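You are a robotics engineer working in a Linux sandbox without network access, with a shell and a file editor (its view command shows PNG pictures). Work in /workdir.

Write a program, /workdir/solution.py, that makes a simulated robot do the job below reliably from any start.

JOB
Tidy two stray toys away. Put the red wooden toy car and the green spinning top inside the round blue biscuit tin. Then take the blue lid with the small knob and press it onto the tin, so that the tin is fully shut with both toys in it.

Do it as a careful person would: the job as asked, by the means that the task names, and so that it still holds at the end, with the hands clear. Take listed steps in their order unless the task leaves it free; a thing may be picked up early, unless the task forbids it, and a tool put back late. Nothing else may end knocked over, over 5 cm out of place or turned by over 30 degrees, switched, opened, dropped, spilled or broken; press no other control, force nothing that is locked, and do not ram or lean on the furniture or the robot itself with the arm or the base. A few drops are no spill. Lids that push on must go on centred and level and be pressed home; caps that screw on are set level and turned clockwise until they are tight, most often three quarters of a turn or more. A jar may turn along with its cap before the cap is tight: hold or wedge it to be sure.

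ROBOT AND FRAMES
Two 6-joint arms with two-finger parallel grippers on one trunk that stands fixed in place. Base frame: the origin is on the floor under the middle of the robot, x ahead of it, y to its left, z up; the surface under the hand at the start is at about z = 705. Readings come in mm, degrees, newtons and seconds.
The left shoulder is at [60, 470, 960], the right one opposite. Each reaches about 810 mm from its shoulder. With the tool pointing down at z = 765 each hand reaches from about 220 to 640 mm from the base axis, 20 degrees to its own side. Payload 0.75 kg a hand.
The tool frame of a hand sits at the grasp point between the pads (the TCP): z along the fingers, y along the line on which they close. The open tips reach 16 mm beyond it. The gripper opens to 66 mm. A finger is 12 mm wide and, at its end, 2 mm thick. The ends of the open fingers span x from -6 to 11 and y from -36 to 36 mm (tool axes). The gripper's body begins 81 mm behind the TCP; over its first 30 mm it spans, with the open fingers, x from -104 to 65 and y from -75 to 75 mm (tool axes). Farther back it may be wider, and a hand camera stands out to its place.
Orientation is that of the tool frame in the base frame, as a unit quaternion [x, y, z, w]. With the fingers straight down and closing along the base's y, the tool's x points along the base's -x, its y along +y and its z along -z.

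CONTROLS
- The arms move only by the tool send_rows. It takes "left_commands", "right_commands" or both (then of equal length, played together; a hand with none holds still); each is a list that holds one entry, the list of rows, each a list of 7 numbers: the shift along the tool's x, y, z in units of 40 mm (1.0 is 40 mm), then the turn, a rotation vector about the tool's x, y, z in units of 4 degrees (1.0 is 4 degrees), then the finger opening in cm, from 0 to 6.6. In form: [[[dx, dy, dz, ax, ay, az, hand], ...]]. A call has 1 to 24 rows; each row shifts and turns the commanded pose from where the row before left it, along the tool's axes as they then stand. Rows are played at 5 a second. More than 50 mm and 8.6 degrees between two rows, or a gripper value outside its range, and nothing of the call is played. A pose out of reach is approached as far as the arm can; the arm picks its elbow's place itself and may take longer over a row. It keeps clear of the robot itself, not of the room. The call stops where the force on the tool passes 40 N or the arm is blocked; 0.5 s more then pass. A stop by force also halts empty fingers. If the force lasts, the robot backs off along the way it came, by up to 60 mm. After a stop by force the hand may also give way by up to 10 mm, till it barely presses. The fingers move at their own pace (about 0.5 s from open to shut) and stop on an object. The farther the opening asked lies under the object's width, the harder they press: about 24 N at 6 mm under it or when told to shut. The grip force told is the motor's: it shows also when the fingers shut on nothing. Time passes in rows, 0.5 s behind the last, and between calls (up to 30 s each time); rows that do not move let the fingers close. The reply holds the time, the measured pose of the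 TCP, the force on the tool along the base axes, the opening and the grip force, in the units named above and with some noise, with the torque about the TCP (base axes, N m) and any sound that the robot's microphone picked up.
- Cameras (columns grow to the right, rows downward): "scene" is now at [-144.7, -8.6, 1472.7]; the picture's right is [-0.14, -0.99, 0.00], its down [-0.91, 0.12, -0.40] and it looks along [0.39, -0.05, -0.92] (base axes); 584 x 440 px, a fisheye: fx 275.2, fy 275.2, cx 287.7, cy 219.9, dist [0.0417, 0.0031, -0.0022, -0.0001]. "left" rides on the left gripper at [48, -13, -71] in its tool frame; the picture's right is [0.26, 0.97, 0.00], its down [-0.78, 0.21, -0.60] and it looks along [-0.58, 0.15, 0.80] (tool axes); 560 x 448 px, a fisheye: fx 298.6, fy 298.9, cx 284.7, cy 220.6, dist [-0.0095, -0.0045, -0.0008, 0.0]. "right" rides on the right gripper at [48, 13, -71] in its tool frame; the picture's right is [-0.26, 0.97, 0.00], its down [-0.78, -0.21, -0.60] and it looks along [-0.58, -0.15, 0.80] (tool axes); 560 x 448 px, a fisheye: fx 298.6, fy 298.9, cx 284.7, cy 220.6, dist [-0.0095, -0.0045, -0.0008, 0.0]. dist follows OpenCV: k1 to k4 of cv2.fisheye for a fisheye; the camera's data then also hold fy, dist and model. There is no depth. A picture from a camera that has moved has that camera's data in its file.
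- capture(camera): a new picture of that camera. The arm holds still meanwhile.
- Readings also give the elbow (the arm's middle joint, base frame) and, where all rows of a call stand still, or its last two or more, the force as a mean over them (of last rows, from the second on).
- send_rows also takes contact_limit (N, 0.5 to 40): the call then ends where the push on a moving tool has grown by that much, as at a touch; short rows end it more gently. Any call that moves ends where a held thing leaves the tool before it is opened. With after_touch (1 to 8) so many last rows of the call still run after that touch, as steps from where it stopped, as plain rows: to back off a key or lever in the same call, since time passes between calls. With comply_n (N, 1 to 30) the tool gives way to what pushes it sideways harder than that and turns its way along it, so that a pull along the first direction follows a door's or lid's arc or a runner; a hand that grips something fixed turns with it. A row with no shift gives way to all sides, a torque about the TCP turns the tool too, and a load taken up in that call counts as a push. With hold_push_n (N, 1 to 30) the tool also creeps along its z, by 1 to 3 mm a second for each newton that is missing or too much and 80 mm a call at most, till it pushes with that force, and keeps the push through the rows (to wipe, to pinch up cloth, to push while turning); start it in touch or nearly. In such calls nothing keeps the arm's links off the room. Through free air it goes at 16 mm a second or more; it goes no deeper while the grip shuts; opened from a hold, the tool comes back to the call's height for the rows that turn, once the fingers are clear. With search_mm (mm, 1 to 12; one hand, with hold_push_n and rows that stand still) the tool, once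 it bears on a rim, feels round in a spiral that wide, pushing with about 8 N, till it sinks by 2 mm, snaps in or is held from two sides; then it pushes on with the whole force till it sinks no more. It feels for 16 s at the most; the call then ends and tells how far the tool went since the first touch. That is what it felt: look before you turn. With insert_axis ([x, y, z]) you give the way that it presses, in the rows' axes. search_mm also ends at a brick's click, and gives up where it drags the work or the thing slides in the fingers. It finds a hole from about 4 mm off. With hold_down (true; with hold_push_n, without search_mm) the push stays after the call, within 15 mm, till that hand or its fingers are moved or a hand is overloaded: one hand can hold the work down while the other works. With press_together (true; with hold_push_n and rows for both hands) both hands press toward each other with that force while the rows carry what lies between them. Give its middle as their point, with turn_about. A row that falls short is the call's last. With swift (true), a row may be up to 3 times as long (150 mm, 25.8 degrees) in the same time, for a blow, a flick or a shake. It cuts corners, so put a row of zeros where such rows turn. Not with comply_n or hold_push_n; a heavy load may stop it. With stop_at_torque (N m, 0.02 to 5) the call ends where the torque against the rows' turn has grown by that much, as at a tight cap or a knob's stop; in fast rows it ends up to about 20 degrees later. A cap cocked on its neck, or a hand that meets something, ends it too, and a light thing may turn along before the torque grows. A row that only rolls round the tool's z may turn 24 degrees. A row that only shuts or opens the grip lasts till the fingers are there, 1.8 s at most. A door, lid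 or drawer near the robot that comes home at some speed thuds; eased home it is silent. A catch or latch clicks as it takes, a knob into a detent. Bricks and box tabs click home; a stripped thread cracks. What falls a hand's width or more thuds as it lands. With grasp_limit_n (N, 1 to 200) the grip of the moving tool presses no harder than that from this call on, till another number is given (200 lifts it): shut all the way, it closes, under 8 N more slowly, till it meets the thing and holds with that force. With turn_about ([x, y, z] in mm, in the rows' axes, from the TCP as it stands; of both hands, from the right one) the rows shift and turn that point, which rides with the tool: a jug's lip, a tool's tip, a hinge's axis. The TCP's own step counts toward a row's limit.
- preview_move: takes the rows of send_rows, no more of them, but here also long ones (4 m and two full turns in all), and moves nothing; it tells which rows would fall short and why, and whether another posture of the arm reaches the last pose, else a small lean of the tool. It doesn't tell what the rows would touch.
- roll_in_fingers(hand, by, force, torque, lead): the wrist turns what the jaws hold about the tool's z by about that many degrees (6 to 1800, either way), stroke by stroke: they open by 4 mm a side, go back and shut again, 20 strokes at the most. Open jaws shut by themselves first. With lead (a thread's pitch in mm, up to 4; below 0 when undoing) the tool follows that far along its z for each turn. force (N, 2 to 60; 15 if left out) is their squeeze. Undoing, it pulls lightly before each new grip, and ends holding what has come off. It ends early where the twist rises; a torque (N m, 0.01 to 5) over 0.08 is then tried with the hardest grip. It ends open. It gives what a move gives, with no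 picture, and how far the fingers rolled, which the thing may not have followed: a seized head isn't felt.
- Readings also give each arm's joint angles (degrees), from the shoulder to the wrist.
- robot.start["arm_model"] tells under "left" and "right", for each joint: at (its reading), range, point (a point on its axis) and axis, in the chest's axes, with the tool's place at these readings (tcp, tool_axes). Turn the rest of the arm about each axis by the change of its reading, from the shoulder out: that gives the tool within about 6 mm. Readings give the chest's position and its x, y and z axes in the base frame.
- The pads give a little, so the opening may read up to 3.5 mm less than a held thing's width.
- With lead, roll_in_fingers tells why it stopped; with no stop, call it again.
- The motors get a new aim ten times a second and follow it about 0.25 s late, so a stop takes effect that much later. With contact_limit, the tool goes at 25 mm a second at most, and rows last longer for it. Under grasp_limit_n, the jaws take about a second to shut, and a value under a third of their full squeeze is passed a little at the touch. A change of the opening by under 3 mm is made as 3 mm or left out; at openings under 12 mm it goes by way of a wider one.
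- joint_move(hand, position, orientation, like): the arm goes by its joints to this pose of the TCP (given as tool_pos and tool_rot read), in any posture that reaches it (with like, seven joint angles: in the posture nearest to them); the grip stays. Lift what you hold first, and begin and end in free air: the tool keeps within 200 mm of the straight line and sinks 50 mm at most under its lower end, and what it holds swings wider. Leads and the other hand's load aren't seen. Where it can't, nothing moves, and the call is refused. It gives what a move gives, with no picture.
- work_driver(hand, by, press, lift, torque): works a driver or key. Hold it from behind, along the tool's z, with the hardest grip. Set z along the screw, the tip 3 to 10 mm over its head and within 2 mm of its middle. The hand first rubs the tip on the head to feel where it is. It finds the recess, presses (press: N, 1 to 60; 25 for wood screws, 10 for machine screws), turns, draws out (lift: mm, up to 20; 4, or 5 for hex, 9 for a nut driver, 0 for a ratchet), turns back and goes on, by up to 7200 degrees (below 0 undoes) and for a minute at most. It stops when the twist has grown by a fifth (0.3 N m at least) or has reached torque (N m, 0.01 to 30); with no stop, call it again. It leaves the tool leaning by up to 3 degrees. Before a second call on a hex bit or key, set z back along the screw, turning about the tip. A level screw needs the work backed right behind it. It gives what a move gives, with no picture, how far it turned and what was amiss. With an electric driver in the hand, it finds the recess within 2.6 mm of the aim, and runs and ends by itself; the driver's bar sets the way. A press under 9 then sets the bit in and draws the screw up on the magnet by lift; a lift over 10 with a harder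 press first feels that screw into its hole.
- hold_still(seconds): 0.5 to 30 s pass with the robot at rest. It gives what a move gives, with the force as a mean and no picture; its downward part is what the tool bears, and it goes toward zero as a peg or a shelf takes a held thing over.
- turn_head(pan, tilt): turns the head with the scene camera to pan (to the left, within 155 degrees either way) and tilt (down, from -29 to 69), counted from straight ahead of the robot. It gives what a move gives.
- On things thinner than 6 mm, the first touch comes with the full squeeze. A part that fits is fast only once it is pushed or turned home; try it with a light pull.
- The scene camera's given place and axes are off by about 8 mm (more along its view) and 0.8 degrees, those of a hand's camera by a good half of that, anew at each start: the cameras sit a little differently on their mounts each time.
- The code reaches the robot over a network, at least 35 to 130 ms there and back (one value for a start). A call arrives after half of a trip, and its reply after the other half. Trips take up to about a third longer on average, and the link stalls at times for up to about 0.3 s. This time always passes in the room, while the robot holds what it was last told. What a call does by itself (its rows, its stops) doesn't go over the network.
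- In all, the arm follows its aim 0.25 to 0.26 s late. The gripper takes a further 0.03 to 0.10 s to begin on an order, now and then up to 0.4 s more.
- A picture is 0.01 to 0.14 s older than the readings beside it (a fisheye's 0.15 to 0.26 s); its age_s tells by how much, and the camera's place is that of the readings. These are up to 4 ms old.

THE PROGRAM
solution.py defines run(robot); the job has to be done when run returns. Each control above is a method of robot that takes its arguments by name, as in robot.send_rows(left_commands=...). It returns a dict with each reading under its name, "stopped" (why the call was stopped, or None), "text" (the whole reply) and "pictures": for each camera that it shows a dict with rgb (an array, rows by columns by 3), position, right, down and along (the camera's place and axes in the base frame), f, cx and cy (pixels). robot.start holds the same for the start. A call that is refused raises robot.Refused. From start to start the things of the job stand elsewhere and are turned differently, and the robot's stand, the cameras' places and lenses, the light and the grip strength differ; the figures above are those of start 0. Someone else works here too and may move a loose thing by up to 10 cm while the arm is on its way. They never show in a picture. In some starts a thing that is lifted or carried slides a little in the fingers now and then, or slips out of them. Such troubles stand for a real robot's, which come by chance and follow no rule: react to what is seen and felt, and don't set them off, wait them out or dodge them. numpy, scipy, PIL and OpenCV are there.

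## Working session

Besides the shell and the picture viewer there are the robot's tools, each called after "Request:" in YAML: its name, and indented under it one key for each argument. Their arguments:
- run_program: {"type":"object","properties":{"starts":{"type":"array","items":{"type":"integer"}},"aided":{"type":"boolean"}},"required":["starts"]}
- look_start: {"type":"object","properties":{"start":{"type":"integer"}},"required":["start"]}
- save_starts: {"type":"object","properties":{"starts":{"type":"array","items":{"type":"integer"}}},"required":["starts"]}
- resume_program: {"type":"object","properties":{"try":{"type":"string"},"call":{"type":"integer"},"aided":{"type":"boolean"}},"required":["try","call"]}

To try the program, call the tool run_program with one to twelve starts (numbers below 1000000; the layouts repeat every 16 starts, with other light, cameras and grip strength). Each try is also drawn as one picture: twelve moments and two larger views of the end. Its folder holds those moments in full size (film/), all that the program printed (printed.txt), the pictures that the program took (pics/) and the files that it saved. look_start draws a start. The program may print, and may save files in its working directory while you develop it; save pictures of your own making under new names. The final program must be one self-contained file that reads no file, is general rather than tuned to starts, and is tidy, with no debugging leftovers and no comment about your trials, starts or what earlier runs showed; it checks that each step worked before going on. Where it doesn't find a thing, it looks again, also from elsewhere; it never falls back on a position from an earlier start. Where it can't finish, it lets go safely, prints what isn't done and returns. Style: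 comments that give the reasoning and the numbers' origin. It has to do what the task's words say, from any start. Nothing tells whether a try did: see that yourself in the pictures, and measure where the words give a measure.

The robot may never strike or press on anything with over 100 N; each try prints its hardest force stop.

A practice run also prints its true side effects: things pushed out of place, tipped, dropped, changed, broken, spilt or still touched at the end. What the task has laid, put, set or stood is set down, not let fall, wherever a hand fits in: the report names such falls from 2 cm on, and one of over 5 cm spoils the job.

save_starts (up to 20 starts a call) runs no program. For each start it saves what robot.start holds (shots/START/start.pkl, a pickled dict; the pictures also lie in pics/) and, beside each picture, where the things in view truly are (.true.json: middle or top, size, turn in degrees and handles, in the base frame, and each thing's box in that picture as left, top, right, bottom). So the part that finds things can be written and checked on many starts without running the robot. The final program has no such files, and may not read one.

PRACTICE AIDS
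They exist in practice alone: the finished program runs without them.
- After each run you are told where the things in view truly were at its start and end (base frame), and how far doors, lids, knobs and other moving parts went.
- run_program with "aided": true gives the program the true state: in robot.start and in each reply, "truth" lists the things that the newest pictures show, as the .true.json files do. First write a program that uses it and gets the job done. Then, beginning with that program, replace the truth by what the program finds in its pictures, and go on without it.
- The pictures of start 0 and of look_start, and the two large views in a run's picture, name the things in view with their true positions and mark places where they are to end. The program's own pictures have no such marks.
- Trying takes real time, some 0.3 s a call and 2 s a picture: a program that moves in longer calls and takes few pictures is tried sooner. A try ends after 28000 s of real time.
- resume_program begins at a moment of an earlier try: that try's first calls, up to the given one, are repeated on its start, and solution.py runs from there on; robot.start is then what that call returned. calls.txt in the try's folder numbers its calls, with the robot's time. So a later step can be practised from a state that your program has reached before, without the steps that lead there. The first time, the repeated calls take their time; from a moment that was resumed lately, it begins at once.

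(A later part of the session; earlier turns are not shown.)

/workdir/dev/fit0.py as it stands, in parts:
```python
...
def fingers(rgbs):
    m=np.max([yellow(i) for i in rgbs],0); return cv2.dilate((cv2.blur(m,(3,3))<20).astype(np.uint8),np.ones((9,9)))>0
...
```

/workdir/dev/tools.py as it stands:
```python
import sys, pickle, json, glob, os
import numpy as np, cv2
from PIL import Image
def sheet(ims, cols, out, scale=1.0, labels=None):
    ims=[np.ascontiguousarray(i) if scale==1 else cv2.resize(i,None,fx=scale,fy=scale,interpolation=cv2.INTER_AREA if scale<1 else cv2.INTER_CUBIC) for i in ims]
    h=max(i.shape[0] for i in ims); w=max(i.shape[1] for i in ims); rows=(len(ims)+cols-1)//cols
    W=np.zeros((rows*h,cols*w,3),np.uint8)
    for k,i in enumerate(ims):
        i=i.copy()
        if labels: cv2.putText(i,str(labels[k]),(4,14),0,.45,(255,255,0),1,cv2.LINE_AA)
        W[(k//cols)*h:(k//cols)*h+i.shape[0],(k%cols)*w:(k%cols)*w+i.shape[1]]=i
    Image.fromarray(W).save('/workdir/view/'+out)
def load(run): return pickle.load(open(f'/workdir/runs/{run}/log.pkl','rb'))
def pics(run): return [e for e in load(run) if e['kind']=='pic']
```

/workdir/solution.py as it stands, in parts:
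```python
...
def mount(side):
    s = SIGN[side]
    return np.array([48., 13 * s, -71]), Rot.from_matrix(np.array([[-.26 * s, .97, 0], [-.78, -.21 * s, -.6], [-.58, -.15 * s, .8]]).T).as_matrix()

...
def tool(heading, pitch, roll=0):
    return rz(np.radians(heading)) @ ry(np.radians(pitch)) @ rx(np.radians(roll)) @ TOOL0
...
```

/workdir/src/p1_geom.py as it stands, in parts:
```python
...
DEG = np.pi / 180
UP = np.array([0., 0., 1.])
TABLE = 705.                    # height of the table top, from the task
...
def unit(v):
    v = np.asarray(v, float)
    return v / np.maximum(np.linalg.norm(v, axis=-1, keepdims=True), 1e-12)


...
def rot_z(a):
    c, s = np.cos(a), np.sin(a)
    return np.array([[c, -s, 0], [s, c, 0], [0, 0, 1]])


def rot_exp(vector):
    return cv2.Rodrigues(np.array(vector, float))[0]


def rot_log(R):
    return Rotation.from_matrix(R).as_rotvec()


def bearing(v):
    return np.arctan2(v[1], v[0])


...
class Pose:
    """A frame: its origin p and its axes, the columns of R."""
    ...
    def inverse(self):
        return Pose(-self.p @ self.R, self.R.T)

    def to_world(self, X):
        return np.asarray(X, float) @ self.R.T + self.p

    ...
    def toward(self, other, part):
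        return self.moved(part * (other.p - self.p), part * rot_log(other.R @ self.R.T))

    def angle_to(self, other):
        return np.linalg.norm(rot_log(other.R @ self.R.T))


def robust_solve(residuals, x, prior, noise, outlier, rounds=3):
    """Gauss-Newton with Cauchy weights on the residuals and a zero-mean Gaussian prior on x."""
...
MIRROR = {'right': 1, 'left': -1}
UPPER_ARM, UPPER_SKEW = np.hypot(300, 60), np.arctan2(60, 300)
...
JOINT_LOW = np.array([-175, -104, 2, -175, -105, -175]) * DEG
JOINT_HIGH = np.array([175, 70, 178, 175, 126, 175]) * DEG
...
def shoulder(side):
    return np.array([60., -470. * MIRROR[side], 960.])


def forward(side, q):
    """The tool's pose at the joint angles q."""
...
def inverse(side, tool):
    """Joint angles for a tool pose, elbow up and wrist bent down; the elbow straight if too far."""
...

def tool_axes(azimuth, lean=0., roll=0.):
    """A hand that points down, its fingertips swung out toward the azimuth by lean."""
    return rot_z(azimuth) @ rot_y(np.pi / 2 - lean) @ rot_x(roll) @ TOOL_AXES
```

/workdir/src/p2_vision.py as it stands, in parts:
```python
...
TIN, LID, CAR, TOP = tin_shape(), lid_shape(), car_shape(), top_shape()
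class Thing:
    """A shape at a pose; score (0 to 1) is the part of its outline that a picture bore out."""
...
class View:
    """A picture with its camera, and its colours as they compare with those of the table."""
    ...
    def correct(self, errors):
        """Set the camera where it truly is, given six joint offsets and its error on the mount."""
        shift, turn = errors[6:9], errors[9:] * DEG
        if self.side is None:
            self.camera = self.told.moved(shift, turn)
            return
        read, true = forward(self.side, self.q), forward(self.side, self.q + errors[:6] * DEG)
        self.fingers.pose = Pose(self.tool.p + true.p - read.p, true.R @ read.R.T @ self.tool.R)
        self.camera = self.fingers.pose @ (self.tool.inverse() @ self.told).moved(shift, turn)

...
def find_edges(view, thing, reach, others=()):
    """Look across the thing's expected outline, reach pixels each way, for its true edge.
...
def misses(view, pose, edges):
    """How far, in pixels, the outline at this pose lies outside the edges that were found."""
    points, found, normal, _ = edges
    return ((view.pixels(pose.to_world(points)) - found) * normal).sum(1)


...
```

```bash
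cd /workdir && cat dev/base.py && cat dev/dims1.py && cat shots/0/pics/000_scene.true.json | head -60
```

```text
import numpy as np, cv2, pickle
from scipy.spatial.transform import Rotation as Rot

TABLE = 705.0
UPPER, UPPER_SKEW, FOREARM, HAND = np.hypot(300, 60), np.arctan2(60, 300), 300.0, 199.7
TOOL0 = np.array([[0, 0, 1], [0, 1, 0], [-1, 0, 0.]])
LO = np.radians([-175, -104, 2, -175, -105, -175]); HI = np.radians([175, 70, 178, 175, 126, 175])
SIGN = {'right': 1, 'left': -1}

def unit(v): v = np.asarray(v, float); return v / np.linalg.norm(v, axis=-1, keepdims=True)
def rx(a): c, s = np.cos(a), np.sin(a); return np.array([[1, 0, 0], [0, c, -s], [0, s, c]])
def ry(a): c, s = np.cos(a), np.sin(a); return np.array([[c, 0, s], [0, 1, 0], [-s, 0, c]])
def rz(a): c, s = np.cos(a), np.sin(a); return np.array([[c, -s, 0], [s, c, 0], [0, 0, 1]])
def rexp(v): return Rot.from_rotvec(v).as_matrix()
def rlog(R): return Rot.from_matrix(R).as_rotvec()
def shoulder(side): return np.array([60., -470. * SIGN[side], 960.])

def fk(side, q):
    s = SIGN[side]; H = rz(s * q[0]); a = q[1] + UPPER_SKEW
    F = H @ ry(q[1] + q[2] - np.pi / 2)
    w = shoulder(side) + H @ [UPPER * np.sin(a), 0, UPPER * np.cos(a)] + FOREARM * F[:, 0]
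    R = F @ rx(s * q[3]) @ ry(q[4]) @ rx(s * q[5]) @ TOOL0
    return w + HAND * R[:, 2], R

def ik(side, p, R, near=None):
    s = SIGN[side]; w = p - HAND * R[:, 2] - shoulder(side)
    h, r, d = np.arctan2(w[1], w[0]), np.hypot(w[0], w[1]), np.linalg.norm(w)
    c = (d * d - UPPER ** 2 - FOREARM ** 2) / (2 * UPPER * FOREARM)
    if abs(c) > 1: return None
    bend = np.arccos(c)
    a = np.arctan2(r, w[2]) - np.arctan2(FOREARM * np.sin(bend), UPPER + FOREARM * c)
    q1, q2 = a - UPPER_SKEW, bend + UPPER_SKEW
    M = (rz(h) @ ry(q1 + q2 - np.pi / 2)).T @ R @ TOOL0.T
    q4 = np.arccos(np.clip(M[0, 0], -1, 1)); q3 = np.arctan2(M[1, 0], -M[2, 0]); q5 = np.arctan2(M[0, 1], M[0, 2])
    q = np.array([s * h, q1, q2, s * q3, q4, s * q5])
    if near is not None:
        q2_ = q.copy(); q2_[4] *= -1; q2_[[3, 5]] = (q2_[[3, 5]] + 2 * np.pi) % (2 * np.pi) - np.pi
        if np.abs(q2_ - near).sum() < np.abs(q - near).sum(): q = q2_
    return q

def down(yaw_deg=0.):
    return rz(np.radians(yaw_deg)) @ np.diag([-1., 1, -1])

class Cam:
    def __init__(s, pic):
        s.rgb = pic['rgb']; s.p = np.array(pic['position'], float)
        s.R = Rot.from_matrix(np.array([pic['right'], pic['down'], pic['along']], float).T).as_matrix()
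        s.f = np.array([pic['f'], pic.get('fy', pic['f'])]); s.c = np.array([pic['cx'], pic['cy']]); s.k = np.array(pic.get('dist', [0] * 4), float)
    def pix_c(s, X):
        r = np.maximum(np.hypot(X[..., 0], X[..., 1]), 1e-9); t = np.arctan2(r, X[..., 2]); t2 = t * t; k = s.k
        td = t * (1 + t2 * (k[0] + t2 * (k[1] + t2 * (k[2] + t2 * k[3]))))
        return X[..., :2] * (td / r)[..., None] * s.f + s.c
    def pix(s, P): return s.pix_c((np.asarray(P, float) - s.p) @ s.R)
    def ray_c(s, uv):
        m = (np.asarray(uv, float) - s.c) / s.f; td = np.maximum(np.hypot(m[..., 0], m[..., 1]), 1e-9); t = td.copy(); k = s.k
        for _ in range(6):
            t2 = t * t; t = td / (1 + t2 * (k[0] + t2 * (k[1] + t2 * (k[2] + t2 * k[3]))))
        return np.concatenate([m * (np.sin(t) / td)[..., None], np.cos(t)[..., None]], -1)
    def ray(s, uv): return s.ray_c(uv) @ s.R.T
    def on_plane(s, uv, z):
        d = s.ray(uv); return s.p + d * ((z - s.p[2]) / d[..., 2])[..., None]

class Arm:
    def __init__(s, robot, side, log):
        s.robot, s.side, s.log = robot, side, log; s.read(robot.start); s.cp, s.cR = s.p.copy(), s.R.copy(); s.grip = 66.
    def read(s, r):
        s.r = r; s.p = np.array(r[s.side + '_tool_pos']); s.R = Rot.from_quat(r[s.side + '_tool_rot']).as_matrix()
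        s.q = np.radians(np.delete(r[s.side + '_joint angles'], 2)); s.F = np.array(r[s.side + '_contact_force']); s.opening = r[s.side + '_opening']
    def send(s, poses, **kw):
        for i in range(0, len(poses), 24):
            rows = []
            for p, R in poses[i:i + 24]:
                rows.append([*(s.cR.T @ (p - s.cp) / 40), *(np.degrees(rlog(s.cR.T @ R)) / 4), s.grip / 10]); s.cp, s.cR = p.copy(), R.copy()
            r = s.robot.send_rows(**{s.side + '_commands': [[list(map(float, x)) for x in rows]]}, **kw); s.read(r)
            s.log.append(dict(kind='move', side=s.side, cp=s.cp, cR=s.cR, r=r, kw=kw))
            if r['stopped']: print('STOP', r['stopped']); break
        return r
    def line(s, p, R=None, step=35., turn=7., settle=1, **kw):
        p = np.array(p, float); R = s.cR if R is None else R; v = rlog(s.cR.T @ R)
        n = max(1, int(np.ceil(max(np.linalg.norm(p - s.cp) / step, np.degrees(np.linalg.norm(v)) / turn))))
        return s.send([(s.cp + (p - s.cp) * t, s.cR @ rexp(v * t)) for t in list(np.arange(1, n + 1) / n) + [1] * settle], **kw)
    def joints(s, p, R, settle=1):
        q0 = ik(s.side, s.cp, s.cR, s.q); q1 = ik(s.side, np.array(p, float), R)
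        if q1 is None or (q1 < LO).any() or (q1 > HI).any(): print('no ik', p, None if q1 is None else np.degrees(q1).round()); return None
        for n in range(1, 200):
            poses = [fk(s.side, q0 + (q1 - q0) * t) for t in np.arange(n + 1) / n]
            if all(np.linalg.norm(a[0] - b[0]) < 40 and np.linalg.norm(rlog(a[1].T @ b[1])) < np.radians(8) for a, b in zip(poses, poses[1:])): break
        return s.send(poses[1:] + poses[-1:] * settle)
    def shot(s, tag='', cam=None):
        r = s.robot.capture(camera=cam or s.side); pic = r['pictures'][cam or s.side]
        s.log.append(dict(kind='pic', tag=tag, side=s.side, cam=cam or s.side, pic=pic, p=s.p, R=s.R, q=s.q, cp=s.cp, cR=s.cR, F=s.F, opening=s.opening, truth=r.get('truth')))
        return Cam(pic)

def mount(side):
    s = SIGN[side]
    return np.array([48., 13 * s, -71]), Rot.from_matrix(np.array([[-.26 * s, .97, 0], [-.78, -.21 * s, -.6], [-.58, -.15 * s, .8]]).T).as_matrix()

def truth(r, name):
    return [t for t in r['truth'] if t['name'] == name and not (name == 'toy car' and t['centre'][1] < -450)][0]
from dv import *
import time
# bundle: finger edge dims + tin/lid dims + per-run calibrations, from truth-known runs
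runs=['003_start2','003_start8','005_start10']; D=[]
PRI=np.array([.3,.5,.7,2,2,2,6,6,8,.45,.45,.45])
Z={}
for run in runs:
    P=pics(run); T=[t for e in P for t in e['truth']]
    for side in MIRROR:
        es=[e for e in P if e['side']==side and e['tag'] in('cal','fing','half')]; vs=[mkview(e) for e in es]
        things=[truething(T,'biscuit tin'),truething(T,'lid')]; z=np.zeros(12); t0=time.time()
        for reach in (30,30,20,10,5,3,2):
            E=[]
            for v,e in zip(vs,es):
                v.correct(z); E.append([(t,find_edges(v,t,reach,[o for o in things if o is not t])) for t in [v.fingers]+(things if e['tag']=='cal' else [])])
            def res(z):
                out=[]
                for v,ee in zip(vs,E):
                    v.correct(z); out+=[misses(v,t.pose,e) for t,e in ee]
                return np.concatenate(out)
            z=robust_solve(res,z,PRI,2.,reach/4,2)
        res(z); Z[run,side]=z
        print(run,side,z.round(2),'fing',np.median(abs(np.concatenate([misses(v,ee[0][0].pose,ee[0][1]) for v,ee in zip(vs,E)]))).round(2),'all',np.median(abs(res(z))).round(2),round(time.time()-t0,1))
        D.append(draw(vs[1],es[1]['pic']['rgb'],things+[vs[1].fingers]))
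pickle.dump(Z,open('Z.pkl','wb')); sheet(D,3,'a.png')
{"time_s": 0.0, "things": [{"name": "toy car", "centre": [428.0, 160.0, 736.0], "size": [125.0, 62.0, 62.0], "yaw": -3.0, "tilt": 0, "foot_top_z": [705.0, 767.0], "box": [211, 148, 227, 180]}, {"name": "biscuit tin", "centre": [297.0, -135.0, 747.0], "size": [196.0, 196.0, 85.0], "yaw": 88.0, "tilt": 0, "foot_top_z": [705.0, 790.0], "box": [282, 148, 346, 206]}, {"name": "spinning top", "centre": [469.0, -43.0, 728.0], "size": [68.0, 50.0, 45.0], "yaw": -75.0, "tilt": 0, "foot_top_z": [705.0, 750.0], "box": [268, 139, 286, 154]}, {"name": "lid", "centre": [400.0, -350.0, 722.0], "size": [202.0, 202.0, 34.0], "yaw": -90.0, "tilt": 0, "foot_top_z": [705.0, 739.0], "handles": [[400.0, -350.0, 734.0]], "box": [338, 133, 395, 182]}, {"name": "rear wheels of the red toy car", "centre": [392.0, 162.0, 721.0], "moves": "turns", "axis": [0.06, 1.0, 0.0], "pivot": [392.0, 162.0, 721.0], "now": -0.0, "shut_open": [0.0, 360.0], "box": [210, 167, 230, 179]}, {"name": "front wheels of the red toy car", "centre": [464.0, 158.0, 721.0], "moves": "turns", "axis": [0.06, 1.0, 0.0], "pivot": [464.0, 158.0, 721.0], "now": -0.0, "shut_open": [0.0, 360.0], "box": [211, 150, 230, 160]}, {"name": "green hexagon block", "centre": [608.0, -349.0, 724.0], "size": [39.0, 34.0, 38.0], "yaw": -39.0, "tilt": 0, "foot_top_z": [705.0, 743.0], "box": [346, 106, 358, 119]}, {"name": "yellow triangle block", "centre": [635.0, -293.0, 724.0], "size": [39.0, 34.0, 38.0], "yaw": -56.0, "tilt": 0, "foot_top_z": [705.0, 743.0], "box": [333, 103, 344, 116]}, {"name": "blue cylinder block", "centre": [608.0, -243.0, 724.0], "size": [34.0, 34.0, 38.0], "yaw": -73.0, "tilt": 0, "foot_top_z": [705.0, 743.0], "box": [321, 107, 330, 120]}, {"name": "glockenspiel mallet",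 "centre": [512.0, -520.0, 713.0], "size": [200.0, 24.0, 24.0], "yaw": -90.0, "tilt": 2, "foot_top_z": [697.0, 729.0], "box": [375, 123, 422, 137]}, {"name": "toy glockenspiel", "centre": [600.0, -520.0, 718.0], "size": [220.0, 125.0, 26.0], "yaw": -90.0, "tilt": 0, "foot_top_z": [705.0, 730.0], "box": [362, 100, 419, 128]}, {"name": "blue stacking ring", "centre": [585.0, -120.0, 714.0], "size": [60.0, 60.0, 18.0], "yaw": -90.0, "tilt": 0, "foot_top_z": [705.0, 723.0], "box": [286, 117, 302, 130]}, {"name": "red cube block", "centre": [630.0, -190.0, 721.0], "size": [32.0, 32.0, 32.0], "yaw": -90.0, "tilt": 0, "foot_top_z": [705.0, 737.0], "box": [305, 106, 316, 118]}, {"name": "rear wheels of the blue toy car", "centre": [360.0, -588.0, 721.0], "moves": "turns", "axis": [1.0, 0.0, 0.0], "pivot": [360.0, -588.0, 721.0], "now": 0.0, "shut_open": [0.0, 360.0], "box": [422, 150, 436, 169]}, {"name": "shape sorter lid", "centre": [763.0, -265.0, 794.0], "moves": "turns", "axis": [0.0, 1.0, 0.0], "pivot": [842.0, -265.0, 791.0], "now": -0.0, "shut_open": [0.0, 115.0], "box": [302, 62, 347, 91]}, {"name": "toy car", "centre": [360.0, -624.0, 736.0], "size": [125.0, 62.0, 62.0], "yaw": -90.0, "tilt": 0, "foot_top_z": [705.0, 767.0], "box": [421, 145, 453, 166]}]}
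```

View /workdir/start0/pics/000_scene.png

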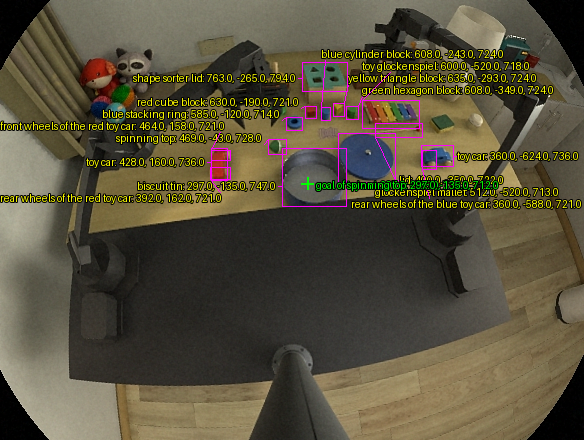

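```bash
cd /workdir/dev && cat > lag.py <<'E'
from dv import *
np.set_printoptions(suppress=True,linewidth=170,precision=2)
for run in ['003_start2','003_start8','004_start7','005_start10']:
    L=load(run)
    for side in MIRROR:
        prev=None; rows=[]
        for e in L:
            if e['kind']!='move' or e['side']!=side: continue
            q=np.delete(e['r'][side+'_joint angles'],2); c=inverse(side,Pose(e['cp'],e['cR']))/DEG
            if prev is not None and abs(c-q).max()<6: rows.append((q-prev,c-q,forward(side,q*DEG).p-shoulder(side)))
            prev=q
        if len(rows)<4: continue
        d=np.array([r[0] for r in rows]); l=np.array([r[1] for r in rows])
        s=''
        for j in range(6):
            for sg in (1,-1):
                m=d[:,j]*sg>1.5
                s+=f'{np.median(l[m,j]):5.2f}±{l[m,j].std():.2f} ' if m.sum() else '    --     '
            s+='|'
        print(run[4:],side[0],s)
print(L[3]['r']['text'] if L[3]['kind']=='move' else L[2]['r']['text'])
E
python lag.py
```

```text
start2 r  0.05±0.19 -0.03±0.09 | 0.71±0.17 -1.11±0.21 | 0.38±0.17 -0.24±0.41 |-0.07±0.24  0.02±0.18 | 0.14±0.34 -0.35±0.05 | 0.37±0.28 -0.07±0.26 |
start2 l  0.04±0.18 -0.08±0.12 | 0.42±0.13 -1.48±0.19 | 0.33±0.27 -0.07±0.29 | 0.03±0.36  0.09±0.26 |-0.10±0.09 -0.20±0.25 | 0.07±0.29 -0.09±0.39 |
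start8 r  0.10±0.08 -0.01±0.10 | 0.62±0.16 -1.46±0.29 | 0.39±0.27 -0.16±0.20 |-0.20±0.18 -0.25±0.10 | 0.10±0.21 -0.24±0.24 | 0.29±0.14  0.04±0.13 |
start8 l  0.04±0.09 -0.19±0.07 | 0.01±0.36 -1.86±0.34 | 0.54±0.36  0.11±0.55 | 0.14±0.11  0.16±0.24 |-0.24±0.22 -0.33±0.23 | 0.29±0.15 -0.45±0.23 |
start7 r  0.48±0.38 -0.13±0.00 | 1.89±1.74 -0.50±0.20 | 0.39±0.42  1.34±1.89 |-0.21±0.11 -0.82±0.26 | 0.45±2.97 -0.45±2.79 | 0.90±0.15  0.06±0.30 |
start7 l  0.19±0.72  0.17±0.25 | 0.88±1.36 -1.23±0.39 | 0.50±0.19 -0.44±0.91 |-0.07±0.99 -0.50±0.37 | 0.09±1.57 -0.44±0.28 | 0.60±0.57 -0.20±1.04 |
start10 r  0.06±0.11 -0.06±0.24 | 0.31±0.30 -1.15±0.35 | 0.58±0.19 -0.23±0.59 |-0.24±0.16 -0.12±0.27 | 0.04±0.35 -0.28±0.13 | 0.40±0.27  0.07±0.23 |
start10 l  0.08±0.13 -0.13±0.18 | 0.44±0.26 -1.86±0.46 | 0.52±0.21 -0.33±0.43 | 0.12±0.54 -0.28±0.50 | 0.13±0.26 -0.32±0.24 | 0.28±0.40 -0.32±0.38 |
clock: 11.6
left_tool_pos: [300.3, 399.7, 997.0]
left_tool_rot: [0.173, 0.985, -0.004, -0.006]
left_contact_force: [7.1, -3.8, 0.2]
left_torque: [0.1, 0.09, 0.04]
left_opening: 65.9
left_grip_force: 0.0
left_joint angles: [15.8, -18.8, 0.0, 121.6, 0.6, 77.8, -4.2]
left_elbow: [21.2, 481.0, 1263.0]
right_tool_pos: [411.3, -177.9, 940.6]
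right_tool_rot: [0.542, 0.817, 0.075, -0.184]
right_contact_force: [-18.1, -9.7, -3.5]
right_torque: [0.09, -0.46, -0.1]
right_opening: 65.9
right_grip_force: 0.0
right_joint angles: [29.9, 22.5, 0.0, 84.9, 23.6, 75.7, 90.5]
right_elbow: [206.7, -384.9, 1214.2]
right joints allow a turn about the tool's z of: [80.0, -260.0]
chest position: [-0.0, -0.1, 960.2]
chest axes: [[1.0, 0.0, 0.0], [0.0, 1.0, 0.0], [0.0, 0.0, 1.0]]
head pan, tilt: [23.5, 61.9]
```

```bash
cd /workdir && python - <<'E'
import re
s=open('src/p1_geom.py').read()
s=s.replace('''def tool_axes(azimuth''','''def in_reach(side, tool):
    """Inside the joints' ranges, and far enough from a straight elbow or wrist to be steered."""
    q = inverse(side, tool)
    return bool((q > JOINT_LOW + 8 * DEG).all() and (q < JOINT_HIGH - 8 * DEG).all()
                and q[2] > UPPER_SKEW + 18 * DEG and q[4] > 15 * DEG)


def true_pose(side, tool, q, offsets):
    """Where a tool that is read at this pose truly is, given the joints' offsets in degrees."""
    read, true = forward(side, q), forward(side, q + offsets * DEG)
    return Pose(tool.p + true.p - read.p, true.R @ read.R.T @ tool.R)


def tool_axes(azimuth''')
open('src/p1_geom.py','w').write(s)
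s=open('src/p2_vision.py').read()
s=s.replace('''        read, true = forward(self.side, self.q), forward(self.side, self.q + errors[:6] * DEG)
        self.fingers.pose = Pose(self.tool.p + true.p - read.p, true.R @ read.R.T @ self.tool.R)
''','''        self.fingers.pose = true_pose(self.side, self.tool, self.q, errors[:6])
''')
open('src/p2_vision.py','w').write(s)
E
cat > src/p3_arm.py <<'E'


# ---------------------------------------------------------------- moving an arm

OPEN = 66.
# A joint trails its command by about this much either way (a little under what was measured).
FRICTION = np.array([.06, .7, .25, .1, .15, .15]) * DEG
# In a hand camera's picture, the fingers leave the part round this ray free (camera axes).
CLEAR_RAY = unit([0, -.38, 1])


class Arm:
    """One arm with its hand and camera. Its methods take true poses, not those that it reads."""

    def __init__(self, robot, side):
        self.robot, self.side = robot, side
        self.errors = np.zeros(12)      # as View.correct takes them
        self.read(robot.start)
        self.aim, self.grip = self.tool, OPEN       # what the arm and the fingers were last told
        self.sag = np.zeros(6)          # by how much the joints miss their command, friction apart
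        self.way = np.zeros(6)          # -1 to 1: the way each joint last moved
        self.mount = self.tool.inverse() @ View(robot.start['pictures'][side]).told

    def read(self, reply):
        self.tool = Pose(reply[self.side + '_tool_pos'],
                         Rotation.from_quat(reply[self.side + '_tool_rot']).as_matrix())
        self.q = inverse(self.side, self.tool)
        self.opening = reply[self.side + '_opening']
        self.force = np.array(reply[self.side + '_contact_force'])

    @property
    def pose(self):
        return true_pose(self.side, self.tool, self.q, self.errors[:6])

    def send(self, aims, **options):
        """Command these poses, one a row. False if the robot stopped short."""
        for first in range(0, len(aims), 24):
            rows = []
            for aim in aims[first:first + 24]:
                step, self.aim = self.aim.inverse() @ aim, aim
                rows.append(np.r_[step.p / 40, rot_log(step.R) / (4 * DEG), self.grip / 10].tolist())
            reply = self.robot.send_rows(**{self.side + '_commands': [rows]}, **options)
            self.read(reply)
            if reply['stopped']:        # the command then stays where the arm has got to
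                self.aim = forward(self.side, self.q + self.sag)
                self.way[:] = 0
                return False
        return True

    def follow(self, path, free=True, **options):
        """Go through these true joint angles, one a row. In free air the sag is learnt anew."""
        q, aims = self.q, [self.aim]
        for wanted in np.array(path) - self.errors[:6] * DEG:
            self.way, q = np.clip(self.way + (wanted - q) / (.05 * DEG), -1, 1), wanted
            last, aim = aims[-1], forward(self.side, wanted + self.sag + FRICTION * self.way)
            # A row may be 50 mm and 8.6 degrees at most.
            count = int(max(np.linalg.norm(aim.p - last.p) / 49, last.angle_to(aim) / (8.5 * DEG))) + 1
            aims += [last.toward(aim, (k + 1) / count) for k in range(count)]
        arrived = self.send(aims[1:] + aims[-1:], **options)
        if arrived and free:
            self.sag = np.clip(inverse(self.side, self.aim) - self.q - FRICTION * self.way,
                               -3 * DEG, 3 * DEG)
        return arrived

    def line(self, goal, step=15., **options):
        """Go straight to a pose, by step mm a row."""
        start = self.pose
        count = int(max(np.linalg.norm(goal.p - start.p) / step, start.angle_to(goal) / (5 * DEG))) + 1
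        return self.follow([inverse(self.side, start.toward(goal, (k + 1) / count))
                            for k in range(count)], **options)

    def swing(self, goal, step=35.):
        """Go to a pose with all joints turning evenly, easing in and out; the way bows upward."""
        start, end = inverse(self.side, self.pose), inverse(self.side, goal)
        poses = [forward(self.side, start + (end - start) * k / 8) for k in range(9)]
        rows = sum(max(np.linalg.norm(a.p - b.p) / step, a.angle_to(b) / (7 * DEG))
                   for a, b in zip(poses, poses[1:]))
        speed = np.r_[.5, np.ones(int(rows)), .5]
        return self.follow([start + (end - start) * t for t in np.cumsum(speed) / speed.sum()])

    def settle(self, goal, tolerance=1.5, rounds=5):
        """Work off what friction has left of the way to a pose; 1 degree counts as 1.5 mm."""
        for _ in range(rounds):
            pose = self.pose
            if max(np.linalg.norm(goal.p - pose.p), pose.angle_to(goal) / DEG * 1.5) < tolerance:
                return True
            self.follow([inverse(self.side, goal)])
        return False

    def set_grip(self, opening, **options):
        self.grip = opening
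        self.send([self.aim] * 4, **options)

    def look(self):
        picture = self.robot.capture(camera=self.side)['pictures'][self.side]
        view = View(picture, self.side, self.tool, self.q, self.opening)
        view.correct(self.errors)
        return view

    def viewpoint(self, target, distance, lean=0., roll=0.):
        """A pose from which the camera has the target in clear view, leaning more if it must."""
        azimuth = bearing(target - shoulder(self.side))
        for more in np.arange(0, 50, 4) * DEG:
            R = tool_axes(azimuth, lean + more, roll)
            pose = Pose(target - R @ self.mount.to_world(distance * CLEAR_RAY), R)
            if in_reach(self.side, pose):
                return pose
        return None


# ---------------------------------------------------------------- calibration

# Likely sizes of an arm's errors: joint offsets (degrees), camera shift (mm) and turn (degrees).
ERROR_SIZES = np.array([.7, .6, .7, 3, 2, 3, 6, 6, 8, .45, .45, .45])


def calibrate(arms, sightings):
    """Find the arms' errors from (view, thing) pairs: the tin or the lid as each view showed it.

    The errors are those with which all views agree on one tin and one lid, standing on the table,
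    and show the fingers where they are. Gives the two things and the worst score of a sighting.
    """
    views = list({id(view): view for view, _ in sightings}.values())
    middle = {shape: np.median([t.p for _, t in sightings if t.shape is shape], axis=0)
              for shape in (TIN, LID)}
    for view in views:
        view.correct(arms[view.side].errors)

    def apply(x):
        for k, arm in enumerate(arms.values()):
            arm.errors = x[12 * k:12 * k + 12].copy()
        for view in views:
            view.correct(arms[view.side].errors)
        return {shape: Thing(shape, Pose((*middle[shape][:2] + x[k:k + 2], TABLE)))
                for shape, k in ((TIN, 24), (LID, 26))}

    def residuals(x):
        things = apply(x)
        return np.concatenate([misses(v, things[t.shape].pose, e) for (v, t), e in zip(sightings, edges)]
                              + [misses(v, v.fingers.pose, e) for v, e in zip(views, finger_edges)])

    x = np.r_[(*(arm.errors for arm in arms.values()), np.zeros(4))]
    prior = np.r_[ERROR_SIZES, ERROR_SIZES, [50] * 4]
    edges = [find_edges(view, Thing(t.shape, Pose(t.p, rot_z(-bearing(t.pose.R[:, 0])) @ t.pose.R)), 2)
             for view, t in sightings]
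    for reach in (30, 30, 20, 10, 5, 3, 2):
        things = apply(x)
        if reach <= 5:
            edges = [find_edges(view, things[t.shape], reach, [things[TIN]] * (t.shape is LID))
                     for view, t in sightings]
        finger_edges = [find_edges(view, view.fingers, reach) for view in views]
        x = robust_solve(residuals, x, prior, 2., reach / 4, 2)
    things = apply(x)
    scores = [(abs(misses(v, things[t.shape].pose, e)) < 1.5).sum() / max(e[3], 40) / t.score
              for (v, t), e in zip(sightings, edges)]
    return things[TIN], things[LID], min(scores)
E
cat > dev/wrap.py <<'E'


# ================= DEV ONLY: logging wrapper
import pickle as _pickle, traceback as _tb, time as _time
np.set_printoptions(suppress=True, linewidth=170, precision=1)
LOG = []
STATE = dict(truth={}, calls=0, clock=0)
class _Robot:
    def __init__(s, r): s._r = r; s.start = r.start; s.Refused = r.Refused; s._note(r.start)
    def _note(s, r):
        for t in r.get('truth') or []:
            if not (t['name'] == 'toy car' and t['centre'][1] < -450): STATE['truth'][t['name']] = t
        STATE['clock'] = r.get('clock', STATE['clock'])
    def __getattr__(s, name):
        f = getattr(s._r, name)
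        def call(**kw):
            r = f(**kw); STATE['calls'] += 1; s._note(r); STATE['last'] = r
            if name == 'capture' and kw['camera'] == 'scene':
                LOG.append(dict(kind='pic', cam='scene', side=None, pic=r['pictures']['scene'], truth=r.get('truth'), call=STATE['calls']))
            if name != 'capture':
                LOG.append(dict(kind='call', name=name, kw=kw, r={k: v for k, v in r.items() if k != 'pictures'}, call=STATE['calls']))
                snd = [l for l in r['text'].split('\n') if 'sound' in l.lower() or 'hear' in l.lower()]
                if r.get('stopped') or snd: print(f'  [call {STATE["calls"]}]', r.get('stopped'), snd)
            return r
        return call
_look = Arm.look
def _logged_look(self):
    v = _look(self); r = STATE['last']
    LOG.append(dict(kind='pic', cam=self.side, side=self.side, pic=r['pictures'][self.side], p=self.tool.p, R=self.tool.R, q=self.q, opening=self.opening,
                    errors=self.errors.copy(), truth=r.get('truth'), call=STATE['calls']))
    return v
Arm.look = _logged_look
def dbg(*a): print(f'[{STATE["calls"]} t{STATE["clock"]:.0f}]', *a)
def true_thing(shape):
    t = STATE['truth'][{id(CAR): 'toy car', id(TOP): 'spinning top', id(LID): 'lid', id(TIN): 'biscuit tin'}[id(shape)]]
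    return Thing(shape, Pose([*t['centre'][:2], TABLE], rot_z(t['yaw'] * DEG)) @ shape.rests[0])
_run = run
def run(robot):
    try: _run(_Robot(robot))
    except Exception: print(_tb.format_exc())
    finally: _pickle.dump(LOG, open('log.pkl', 'wb'))
E
cat > build.sh <<'E'
#!/bin/bash
# ./build.sh            final build
# ./build.sh dev [exp]  with logging wrapper (and an experiment's run())
cd /workdir
cat src/p*.py > solution.py
if [ "$1" = dev ]; then [ -n "$2" ] && cat dev/$2.py >> solution.py; cat dev/wrap.py >> solution.py; fi
python -m py_compile solution.py && wc -l solution.py
E
chmod +x build.sh
cat > dev/exp6.py <<'E'

def run(robot):
    arms = {s: Arm(robot, s) for s in MIRROR}
    def park(a): a.swing(Pose(shoulder(a.side) + [250, 0, 20], tool_axes(0)))
    tin, lid = true_thing(TIN), true_thing(LID)
    for a in arms.values(): park(a)
    robot.capture(camera='scene')
    for side, a in arms.items():
        m = MIRROR[side]
        for target, dist, lean, roll in ([(tin, 300, 0, 0), (tin, 280, 25, 45), (lid, 280, 0, 75), (lid, 300, 25, 0), (lid, 280, 0, -75), (tin, 280, 20, -60)] if side == 'right' else
                                         [(tin, 330, 10, 0), (tin, 280, 25, 60), (tin, 260, 35, 0), (tin, 280, 25, -60), (tin, 230, 10, -30), (lid, 400, 30, 30)]):
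            p = a.viewpoint(target.p + 40 * UP, dist, lean * DEG, roll * DEG)
            if p is None: dbg('no view', side, dist, lean, roll); continue
            a.swing(p); e0 = a.pose.p - p.p; n = STATE['calls']; ok = a.settle(p, .7, 8)
            dbg(side, p.p, 'lean', np.arccos(-p.R[2, 2]) / DEG // 1, 'miss', e0, '->', a.pose.p - p.p, STATE['calls'] - n, 'sag', (a.sag / DEG).round(1))
            a.look()
        p = a.viewpoint(np.array([520, 0, 705.]), 330, 20 * DEG); a.swing(p); a.look()
        if side == 'left':
            p = a.viewpoint(np.array([400, 200, 705.]), 330, 0 * DEG); a.swing(p); a.look()
        park(a)
E
./build.sh dev exp6
```

```text
799 solution.py
```

Request:
run_program:
  starts: [9,12]
  aided: true

```text
start 9: the program ran to its end; ended at 128 s after 106 calls; force stops 0; side effects: none; picture: runs/007_start9/film.png
truly, at the start (base frame, mm): toy car middle [366.0, 210.0, 736.0], turned -159.0 degrees; biscuit tin middle [375.0, -11.0, 747.0], turned 167.0 degrees; spinning top middle [553.0, 56.0, 728.0], turned 174.0 degrees; front wheels of the red toy car middle [332.0, 197.0, 721.0], turned to 0.0 degrees (shut 0.0, open 360.0); rear wheels of the red toy car middle [400.0, 223.0, 721.0], turned to 0.0 degrees (shut 0.0, open 360.0); lid middle [450.0, -250.0, 722.0], turned -90.0 degrees; blue cylinder block middle [658.0, -143.0, 724.0], turned -73.0 degrees; middle birch drawer middle [431.0, -228.0, 591.0], slid to 0.0 (shut 0.0, open 304.0); blue stacking ring middle [635.0, -20.0, 714.0], turned -90.0 degrees; left birch drawer middle [431.0, 194.0, 591.0], slid to 0.0 (shut 0.0, open 304.0)
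truly, at the end (base frame, mm): toy car middle [366.0, 210.0, 736.0], turned -159.0 degrees; biscuit tin middle [375.0, -11.0, 747.0], turned 167.0 degrees; spinning top middle [553.0, 56.0, 728.0], turned 174.0 degrees; toy car middle [410.0, -524.0, 736.0], turned -90.0 degrees; rear wheels of the blue toy car middle [410.0, -488.0, 721.0], turned to 0.0 degrees (shut 0.0, open 360.0); front wheels of the blue toy car middle [410.0, -560.0, 721.0], turned to 0.0 degrees (shut 0.0, open 360.0); rear wheels of the red toy car middle [400.0, 223.0, 721.0], turned to 0.0 degrees (shut 0.0, open 360.0); glockenspiel mallet middle [562.0, -420.0, 713.0], turned -90.0 degrees; lid middle [450.0, -250.0, 722.0], turned -90.0 degrees; front wheels of the red toy car middle [332.0, 197.0, 721.0], turned to 0.0 degrees (shut 0.0, open 360.0); sponge middle [585.0, -635.0, 721.0]; toy glockenspiel middle [650.0, -420.0, 718.0], turned -90.0 degrees; right birch drawer middle [431.0, -649.0, 591.0], slid to 0.0 (shut 0.0, open 304.0)
truly, parts that move: front wheels of the red toy car turns from 0 (shut) to 360 (open) degrees: 0 at the start, 0 to 0 on the way, 0 at the end; rear wheels of the red toy car turns from 0 (shut) to 360 (open) degrees: 0 at the start, 0 to 0 on the way, 0 at the end; middle birch drawer slides from 0 (shut) to 304 (open) mm: 0 at the start, 0 to 0 on the way, 0 at the end; left birch drawer slides from 0 (shut) to 304 (open) mm: 0 at the start, 0 to 0 on the way, 0 at the end; rear wheels of the blue toy car turns from 0 (shut) to 360 (open) degrees: 0 at the start, 0 to 0 on the way, 0 at the end; front wheels of the blue toy car turns from 0 (shut) to 360 (open) degrees: 0 at the start, 0 to 0 on the way, 0 at the end; right birch drawer slides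 from 0 (shut) to 304 (open) mm: 0 at the start, 0 to 0 on the way, 0 at the end; shape sorter lid turns from 0 (shut) to 115 (open) degrees: -0 at the start, -0 to -0 on the way, -0 at the end
[12 t18] right [351.1 -31.7 962.3] lean 0.0 miss [-0.9 -1.5  2.2] -> [-0.6 -0.2 -0.1] 8 sag [-0.  -0.5 -0.  -0.   0.3  0. ]
[22 t29] right [302.2 -77.1 918.9] lean 25.0 miss [-0.9 -1.1 -0.1] -> [1.6 0.7 0.5] 8 sag [-0.1 -0.  -0.2  0.4  0.1 -0. ]
[25 t33] right [ 437.  -227.3  943. ] lean 0.0 miss [-3.2  0.7 -1.2] -> [ 0.6 -0.1 -0.2] 1 sag [ 0.1  0.1 -0.6 -0.6  0.2  0.2]
[33 t42] right [ 342.  -301.8  929. ] lean 25.0 miss [2.6 1.2 2.7] -> [-0.4 -0.1 -0.4] 6 sag [ 0.2  0.1  0.  -0.9  0.1  1. ]
[43 t53] right [ 449.9 -276.2  943. ] lean 0.0 miss [-1.4 -1.  -3.5] -> [-0.9 -0.8 -2. ] 8 sag [ 0.2 -0.4 -0.1 -0.6  0.1  0.4]
[53 t64] right [342.3 -91.6 924.8] lean 20.0 miss [ 1.2 -0.4 -2. ] -> [-0.9  0.4 -1.1] 8 sag [ 0.  -0.2  0.2 -0.2 -0.5  0.2]
[66 t82] left [322.   51.4 981.3] lean 10.0 miss [-0.5 -2.   4. ] -> [-0.4  0.6 -0.3] 8 sag [-0.1 -0.4 -0.1  0.4 -0.1 -0.3]
[72 t89] left [335.6  83.7 917.3] lean 25.0 miss [-0.4 -1.2 -0.4] -> [-0.3 -0.6  0. ] 4 sag [-0.  -0.5 -0.1 -0.1  0.2  0.4]
[73 t89] no view left 260 35 0
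[82 t102] left [304.1  50.7 922.1] lean 25.0 miss [1.  1.2 4. ] -> [-1.1 -0.8  0.2] 8 sag [-0.2 -0.4  0.2  0.  -0.3  0. ]
[90 t110] left [348.3  13.7 891.7] lean 10.0 miss [0.7 0.2 1.8] -> [ 0.  -0.1 -0.6] 6 sag [-0.1 -0.6 -0.   0.2  0.3  0. ]
[100 t121] left [365.3 -60.8 988.4] lean 29.0 miss [-0.1  0.7 -6.7] -> [-1.5 -0.1  2.3] 8 sag [-0.1 -0.9  0.   0.1 -0.4  0.2]

start 12: the program ran to its end; ended at 110 s after 89 calls; force stops 0; side effects: none; picture: runs/007_start12/film.png
truly, at the start (base frame, mm): toy car middle [340.0, 177.0, 736.0], turned -87.0 degrees; biscuit tin middle [324.0, -66.0, 747.0], turned 83.0 degrees; spinning top middle [520.0, 42.0, 728.0], turned 41.0 degrees; lid middle [400.0, -300.0, 722.0], turned -90.0 degrees; front wheels of the red toy car middle [342.0, 141.0, 721.0], turned to 0.0 degrees (shut 0.0, open 360.0); rear wheels of the red toy car middle [338.0, 213.0, 721.0], turned to 0.0 degrees (shut 0.0, open 360.0); blue cylinder block middle [608.0, -193.0, 724.0], turned -73.0 degrees; green hexagon block middle [608.0, -299.0, 724.0], turned -39.0 degrees; yellow triangle block middle [635.0, -243.0, 724.0], turned -56.0 degrees; blue stacking ring middle [585.0, -70.0, 714.0], turned -90.0 degrees; red cube block middle [630.0, -140.0, 721.0], turned -90.0 degrees; rear wheels of the blue toy car middle [360.0, -538.0, 721.0], turned to 0.0 degrees (shut 0.0, open 360.0); middle birch drawer middle [381.0, -278.0, 591.0], slid to 0.0 (shut 0.0, open 304.0); glockenspiel mallet middle [512.0, -470.0, 713.0], turned -90.0 degrees; toy car middle [360.0, -574.0, 736.0], turned -90.0 degrees
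truly, at the end (base frame, mm): toy car middle [340.0, 177.0, 736.0], turned -87.0 degrees; biscuit tin middle [324.0, -66.0, 747.0], turned 83.0 degrees; spinning top middle [520.0, 42.0, 728.0], turned 41.0 degrees; toy car middle [360.0, -574.0, 736.0], turned -90.0 degrees; rear wheels of the blue toy car middle [360.0, -538.0, 721.0], turned to 0.0 degrees (shut 0.0, open 360.0); front wheels of the blue toy car middle [360.0, -610.0, 721.0], turned to 0.0 degrees (shut 0.0, open 360.0); lid middle [400.0, -300.0, 722.0], turned -90.0 degrees; glockenspiel mallet middle [512.0, -470.0, 713.0], turned -90.0 degrees; rear wheels of the red toy car middle [338.0, 213.0, 721.0], turned to 0.0 degrees (shut 0.0, open 360.0); toy glockenspiel middle [600.0, -470.0, 718.0], turned -90.0 degrees; sponge middle [535.0, -685.0, 721.0]; front wheels of the red toy car middle [342.0, 141.0, 721.0], turned to 0.0 degrees (shut 0.0, open 360.0); green hexagon block middle [608.0, -299.0, 724.0], turned -39.0 degrees; middle birch drawer middle [381.0, -278.0, 591.0], slid to 0.0 (shut 0.0, open 304.0)
truly, parts that move: front wheels of the red toy car turns from 0 (shut) to 360 (open) degrees: 0 at the start, 0 to 0 on the way, 0 at the end; rear wheels of the red toy car turns from 0 (shut) to 360 (open) degrees: 0 at the start, 0 to 0 on the way, 0 at the end; rear wheels of the blue toy car turns from 0 (shut) to 360 (open) degrees: 0 at the start, 0 to 0 on the way, 0 at the end; middle birch drawer slides from 0 (shut) to 304 (open) mm: 0 at the start, 0 to 0 on the way, 0 at the end; front wheels of the blue toy car turns from 0 (shut) to 360 (open) degrees: 0 at the start, 0 to 0 on the way, 0 at the end; top grey drawer slides from 0 (shut) to 296 (open) mm: 0 at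 the start, 0 to 0 on the way, 0 at the end; left birch drawer slides from 0 (shut) to 304 (open) mm: 0 at the start, 0 to 0 on the way, 0 at the end; shape sorter lid turns from 0 (shut) to 115 (open) degrees: -0 at the start, -0 to -0 on the way, -0 at the end
[5 t11] right [300.1 -87.  962.2] lean 0.0 miss [ 1.9 -3.4  0.1] -> [-0.5  0.1 -0.3] 1 sag [ 0.  -0.4 -0.1  0.4 -0.2 -0.1]
[8 t14] right [ 252.6 -133.2  919. ] lean 25.0 miss [1.7 1.6 2.8] -> [0.4 0.1 0.3] 1 sag [ 0.2 -0.3  0.2  0.6  0.1 -0.4]
[15 t22] right [ 388.5 -276.3  943. ] lean 0.0 miss [-3.9  1.3 -0.7] -> [ 0.3 -0.2  0. ] 5 sag [ 0.2 -0.2 -0.  -0.2 -0.2  0.1]
[25 t34] right [ 289.2 -345.8  928.9] lean 25.0 miss [1.  1.3 3.3] -> [ 1.   0.  -0.4] 8 sag [-0.1  0.2 -0.  -0.   0.3 -0.3]
[35 t45] right [ 398.1 -326.3  943. ] lean 0.0 miss [-2.2  0.1 -3.2] -> [ 1.7 -0.5 -1. ] 8 sag [ 0.3 -0.4  0.  -0.3  0.3  0.3]
[38 t48] right [ 292.7 -147.6  924.6] lean 20.0 miss [-0.3 -1.3  0.1] -> [-0.4 -0.3  0.5] 1 sag [ 0.  -0.1 -0.2  0.6  0.1 -0.6]
[49 t65] left [278.8   2.7 981.4] lean 10.0 miss [-6.4  1.3  3.6] -> [-0.5  0.  -0. ] 6 sag [ 0.1 -0.2  0.  -0.1 -0.2  0.2]
[53 t70] left [296.6  33.2 917.4] lean 25.0 miss [-0.7 -0.5 -4.5] -> [-0.2  0.4 -0.1] 2 sag [-0.  -0.6 -0.3 -0.2  0.1  0.2]
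[63 t81] left [266.3  39.4 880.3] lean 35.0 miss [ 2.3 -0.8  1.6] -> [-1.7  0.5 -1.2] 8 sag [-0.1 -0.  -0.1  0.2 -0.   0.2]
[69 t88] left [260.8   3.9 922.2] lean 25.0 miss [1.6 1.3 1.6] -> [ 0.5 -0.   0.4] 4 sag [ 0.   0.2 -0.2 -0.3 -0.3  0.3]
[73 t92] left [300.2 -38.1 891.9] lean 10.0 miss [ 0.3 -0.1 -0.6] -> [-0.1 -0.2 -0. ] 2 sag [-0.1 -0.1  0.1  0.4 -0.4 -0.2]
[83 t102] left [ 330.8 -104.1  988.3] lean 29.0 miss [-2.1 -0.2 -9.6] -> [-0.1 -1.2  4.8] 8 sag [-0.1 -0.6  0.4  0.2 -0.4  0. ]
```

```bash
cd /workdir/dev && cat > lag2.py <<'E'
from dv import *
np.set_printoptions(suppress=True,linewidth=170,precision=2)
run=sys.argv[1]; side=sys.argv[2]; a,b=int(sys.argv[3]),int(sys.argv[4])
d=pickle.load(open(f'/workdir/shots/{int(run.split("start")[1])%16}/start.pkl','rb'))
P=lambda r:Pose(r[side+'_tool_pos'],Rotation.from_quat(r[side+'_tool_rot']).as_matrix())
aim=P(d); q0=c0=None
for e in load(run):
    if e['kind']!='call' or side+'_commands' not in e['kw']: continue
    for r in e['kw'][side+'_commands'][0]: aim=aim@Pose(np.array(r[:3])*40,rot_exp(np.array(r[3:6])*4*DEG))
    q=inverse(side,P(e['r']))/DEG; c=inverse(side,aim)/DEG
    if a<=e['call']<=b: print(e['call'],'dc',c-c0,'dq',q-q0,'lag',c-q)
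    q0,c0=q,c
print(e['r'][side+'_tool_rot'],e['r'][side+'_tool_pos'])
E
python lag2.py 007_start9 right 35 43; python lag2.py 007_start12 left 76 83
```

```text
35 dc [ -4.81  32.46 -46.5    1.29  39.65 -80.43] dq [ -4.83  31.45 -45.7    1.16  39.7  -80.07] lag [ 0.19  0.57 -0.53 -0.72  0.21  0.45]
36 dc [ 0.04 -1.67 -0.29  0.04 -0.21 -0.36] dq [-0.03 -0.04 -0.18 -0.16  0.02 -0.21] lag [ 0.26 -1.06 -0.64 -0.51 -0.01  0.3 ]
37 dc [ 0.1  -0.23 -0.11  0.21 -0.21 -0.15] dq [ 0.07 -0.03 -0.18  0.1  -0.   -0.05] lag [ 0.29 -1.27 -0.58 -0.41 -0.22  0.2 ]
38 dc [-0.06 -0.2   0.37  0.1  -0.07 -0.1 ] dq [-0.   -0.31  0.07  0.05 -0.12 -0.18] lag [ 0.24 -1.16 -0.27 -0.35 -0.17  0.28]
39 dc [-0.05  1.51 -0.02  0.06  0.2   0.31] dq [-0.05  0.1  -0.17  0.27  0.07  0.12] lag [ 0.25  0.25 -0.12 -0.56 -0.04  0.46]
40 dc [ 0.07  0.01  0.37 -0.41 -0.07 -0.19] dq [ 0.04  0.03 -0.05 -0.16  0.07 -0.33] lag [ 0.27  0.22  0.3  -0.81 -0.17  0.6 ]
41 dc [-0.02 -0.42  0.22 -0.05 -0.19  0.49] dq [ 0.03 -0.01  0.03 -0.16  0.03  0.56] lag [ 0.22 -0.19  0.49 -0.71 -0.39  0.53]
42 dc [-0.09 -0.27  0.18  0.31 -0.12 -0.58] dq [-0.01 -0.04  0.1   0.16 -0.11 -0.46] lag [ 0.14 -0.42  0.57 -0.56 -0.39  0.42]
43 dc [-0.04  0.33  0.08 -0.16 -0.    0.49] dq [-0.05 -0.02  0.55 -0.1  -0.32  0.39] lag [ 0.16 -0.08  0.11 -0.61 -0.07  0.52]
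[0.001, 1.0, 0.009, 0.004] [307.4, -469.5, 981.6]
76 dc [-0.11 -0.48 -0.74 -0.46  0.73 -0.09] dq [-0.16 -0.06 -0.81 -0.38  0.37 -0.31] lag [-0.23 -1.66 -0.8   0.18  0.26 -0.23]
77 dc [ 0.12 -0.42  0.42  0.32  0.05  0.53] dq [ 0.02 -0.23  0.06  0.17  0.02  0.06] lag [-0.13 -1.84 -0.45  0.34  0.29  0.23]
78 dc [ 0.08 -0.19  0.05 -0.14  0.04  0.16] dq [ 0.    0.05 -0.25  0.03  0.31 -0.  ] lag [-0.05 -2.08 -0.15  0.16  0.02  0.4 ]
79 dc [ 0.04 -0.23  0.38 -0.18 -0.58  0.16] dq [ 0.01 -0.42  0.29 -0.17 -0.38  0.54] lag [-0.02 -1.89 -0.06  0.15 -0.19  0.02]
80 dc [ 0.02  1.59 -0.16  0.26  0.4  -0.68] dq [ 0.02  0.09 -0.07  0.06  0.01 -0.24] lag [-0.02 -0.39 -0.15  0.35  0.2  -0.42]
81 dc [-0.    0.1   0.18  0.06  0.09 -0.14] dq [ 0.02 -0.21  0.61  0.24 -0.32 -0.38] lag [-0.05 -0.09 -0.58  0.16  0.61 -0.19]
82 dc [-0.06  0.3  -1.06 -0.41  0.41  0.54] dq [ 0.    0.12 -0.99 -0.5   0.85  0.48] lag [-0.11  0.09 -0.65  0.26  0.17 -0.13]
83 dc [-0.06  0.18  0.93  0.49 -0.74 -0.54] dq [-0.02  0.18 -0.34  0.46 -0.05 -0.56] lag [-0.15  0.1   0.63  0.29 -0.52 -0.11]
[-0.001, 1.0, -0.004, -0.001] [311.6, 473.1, 980.2]
```

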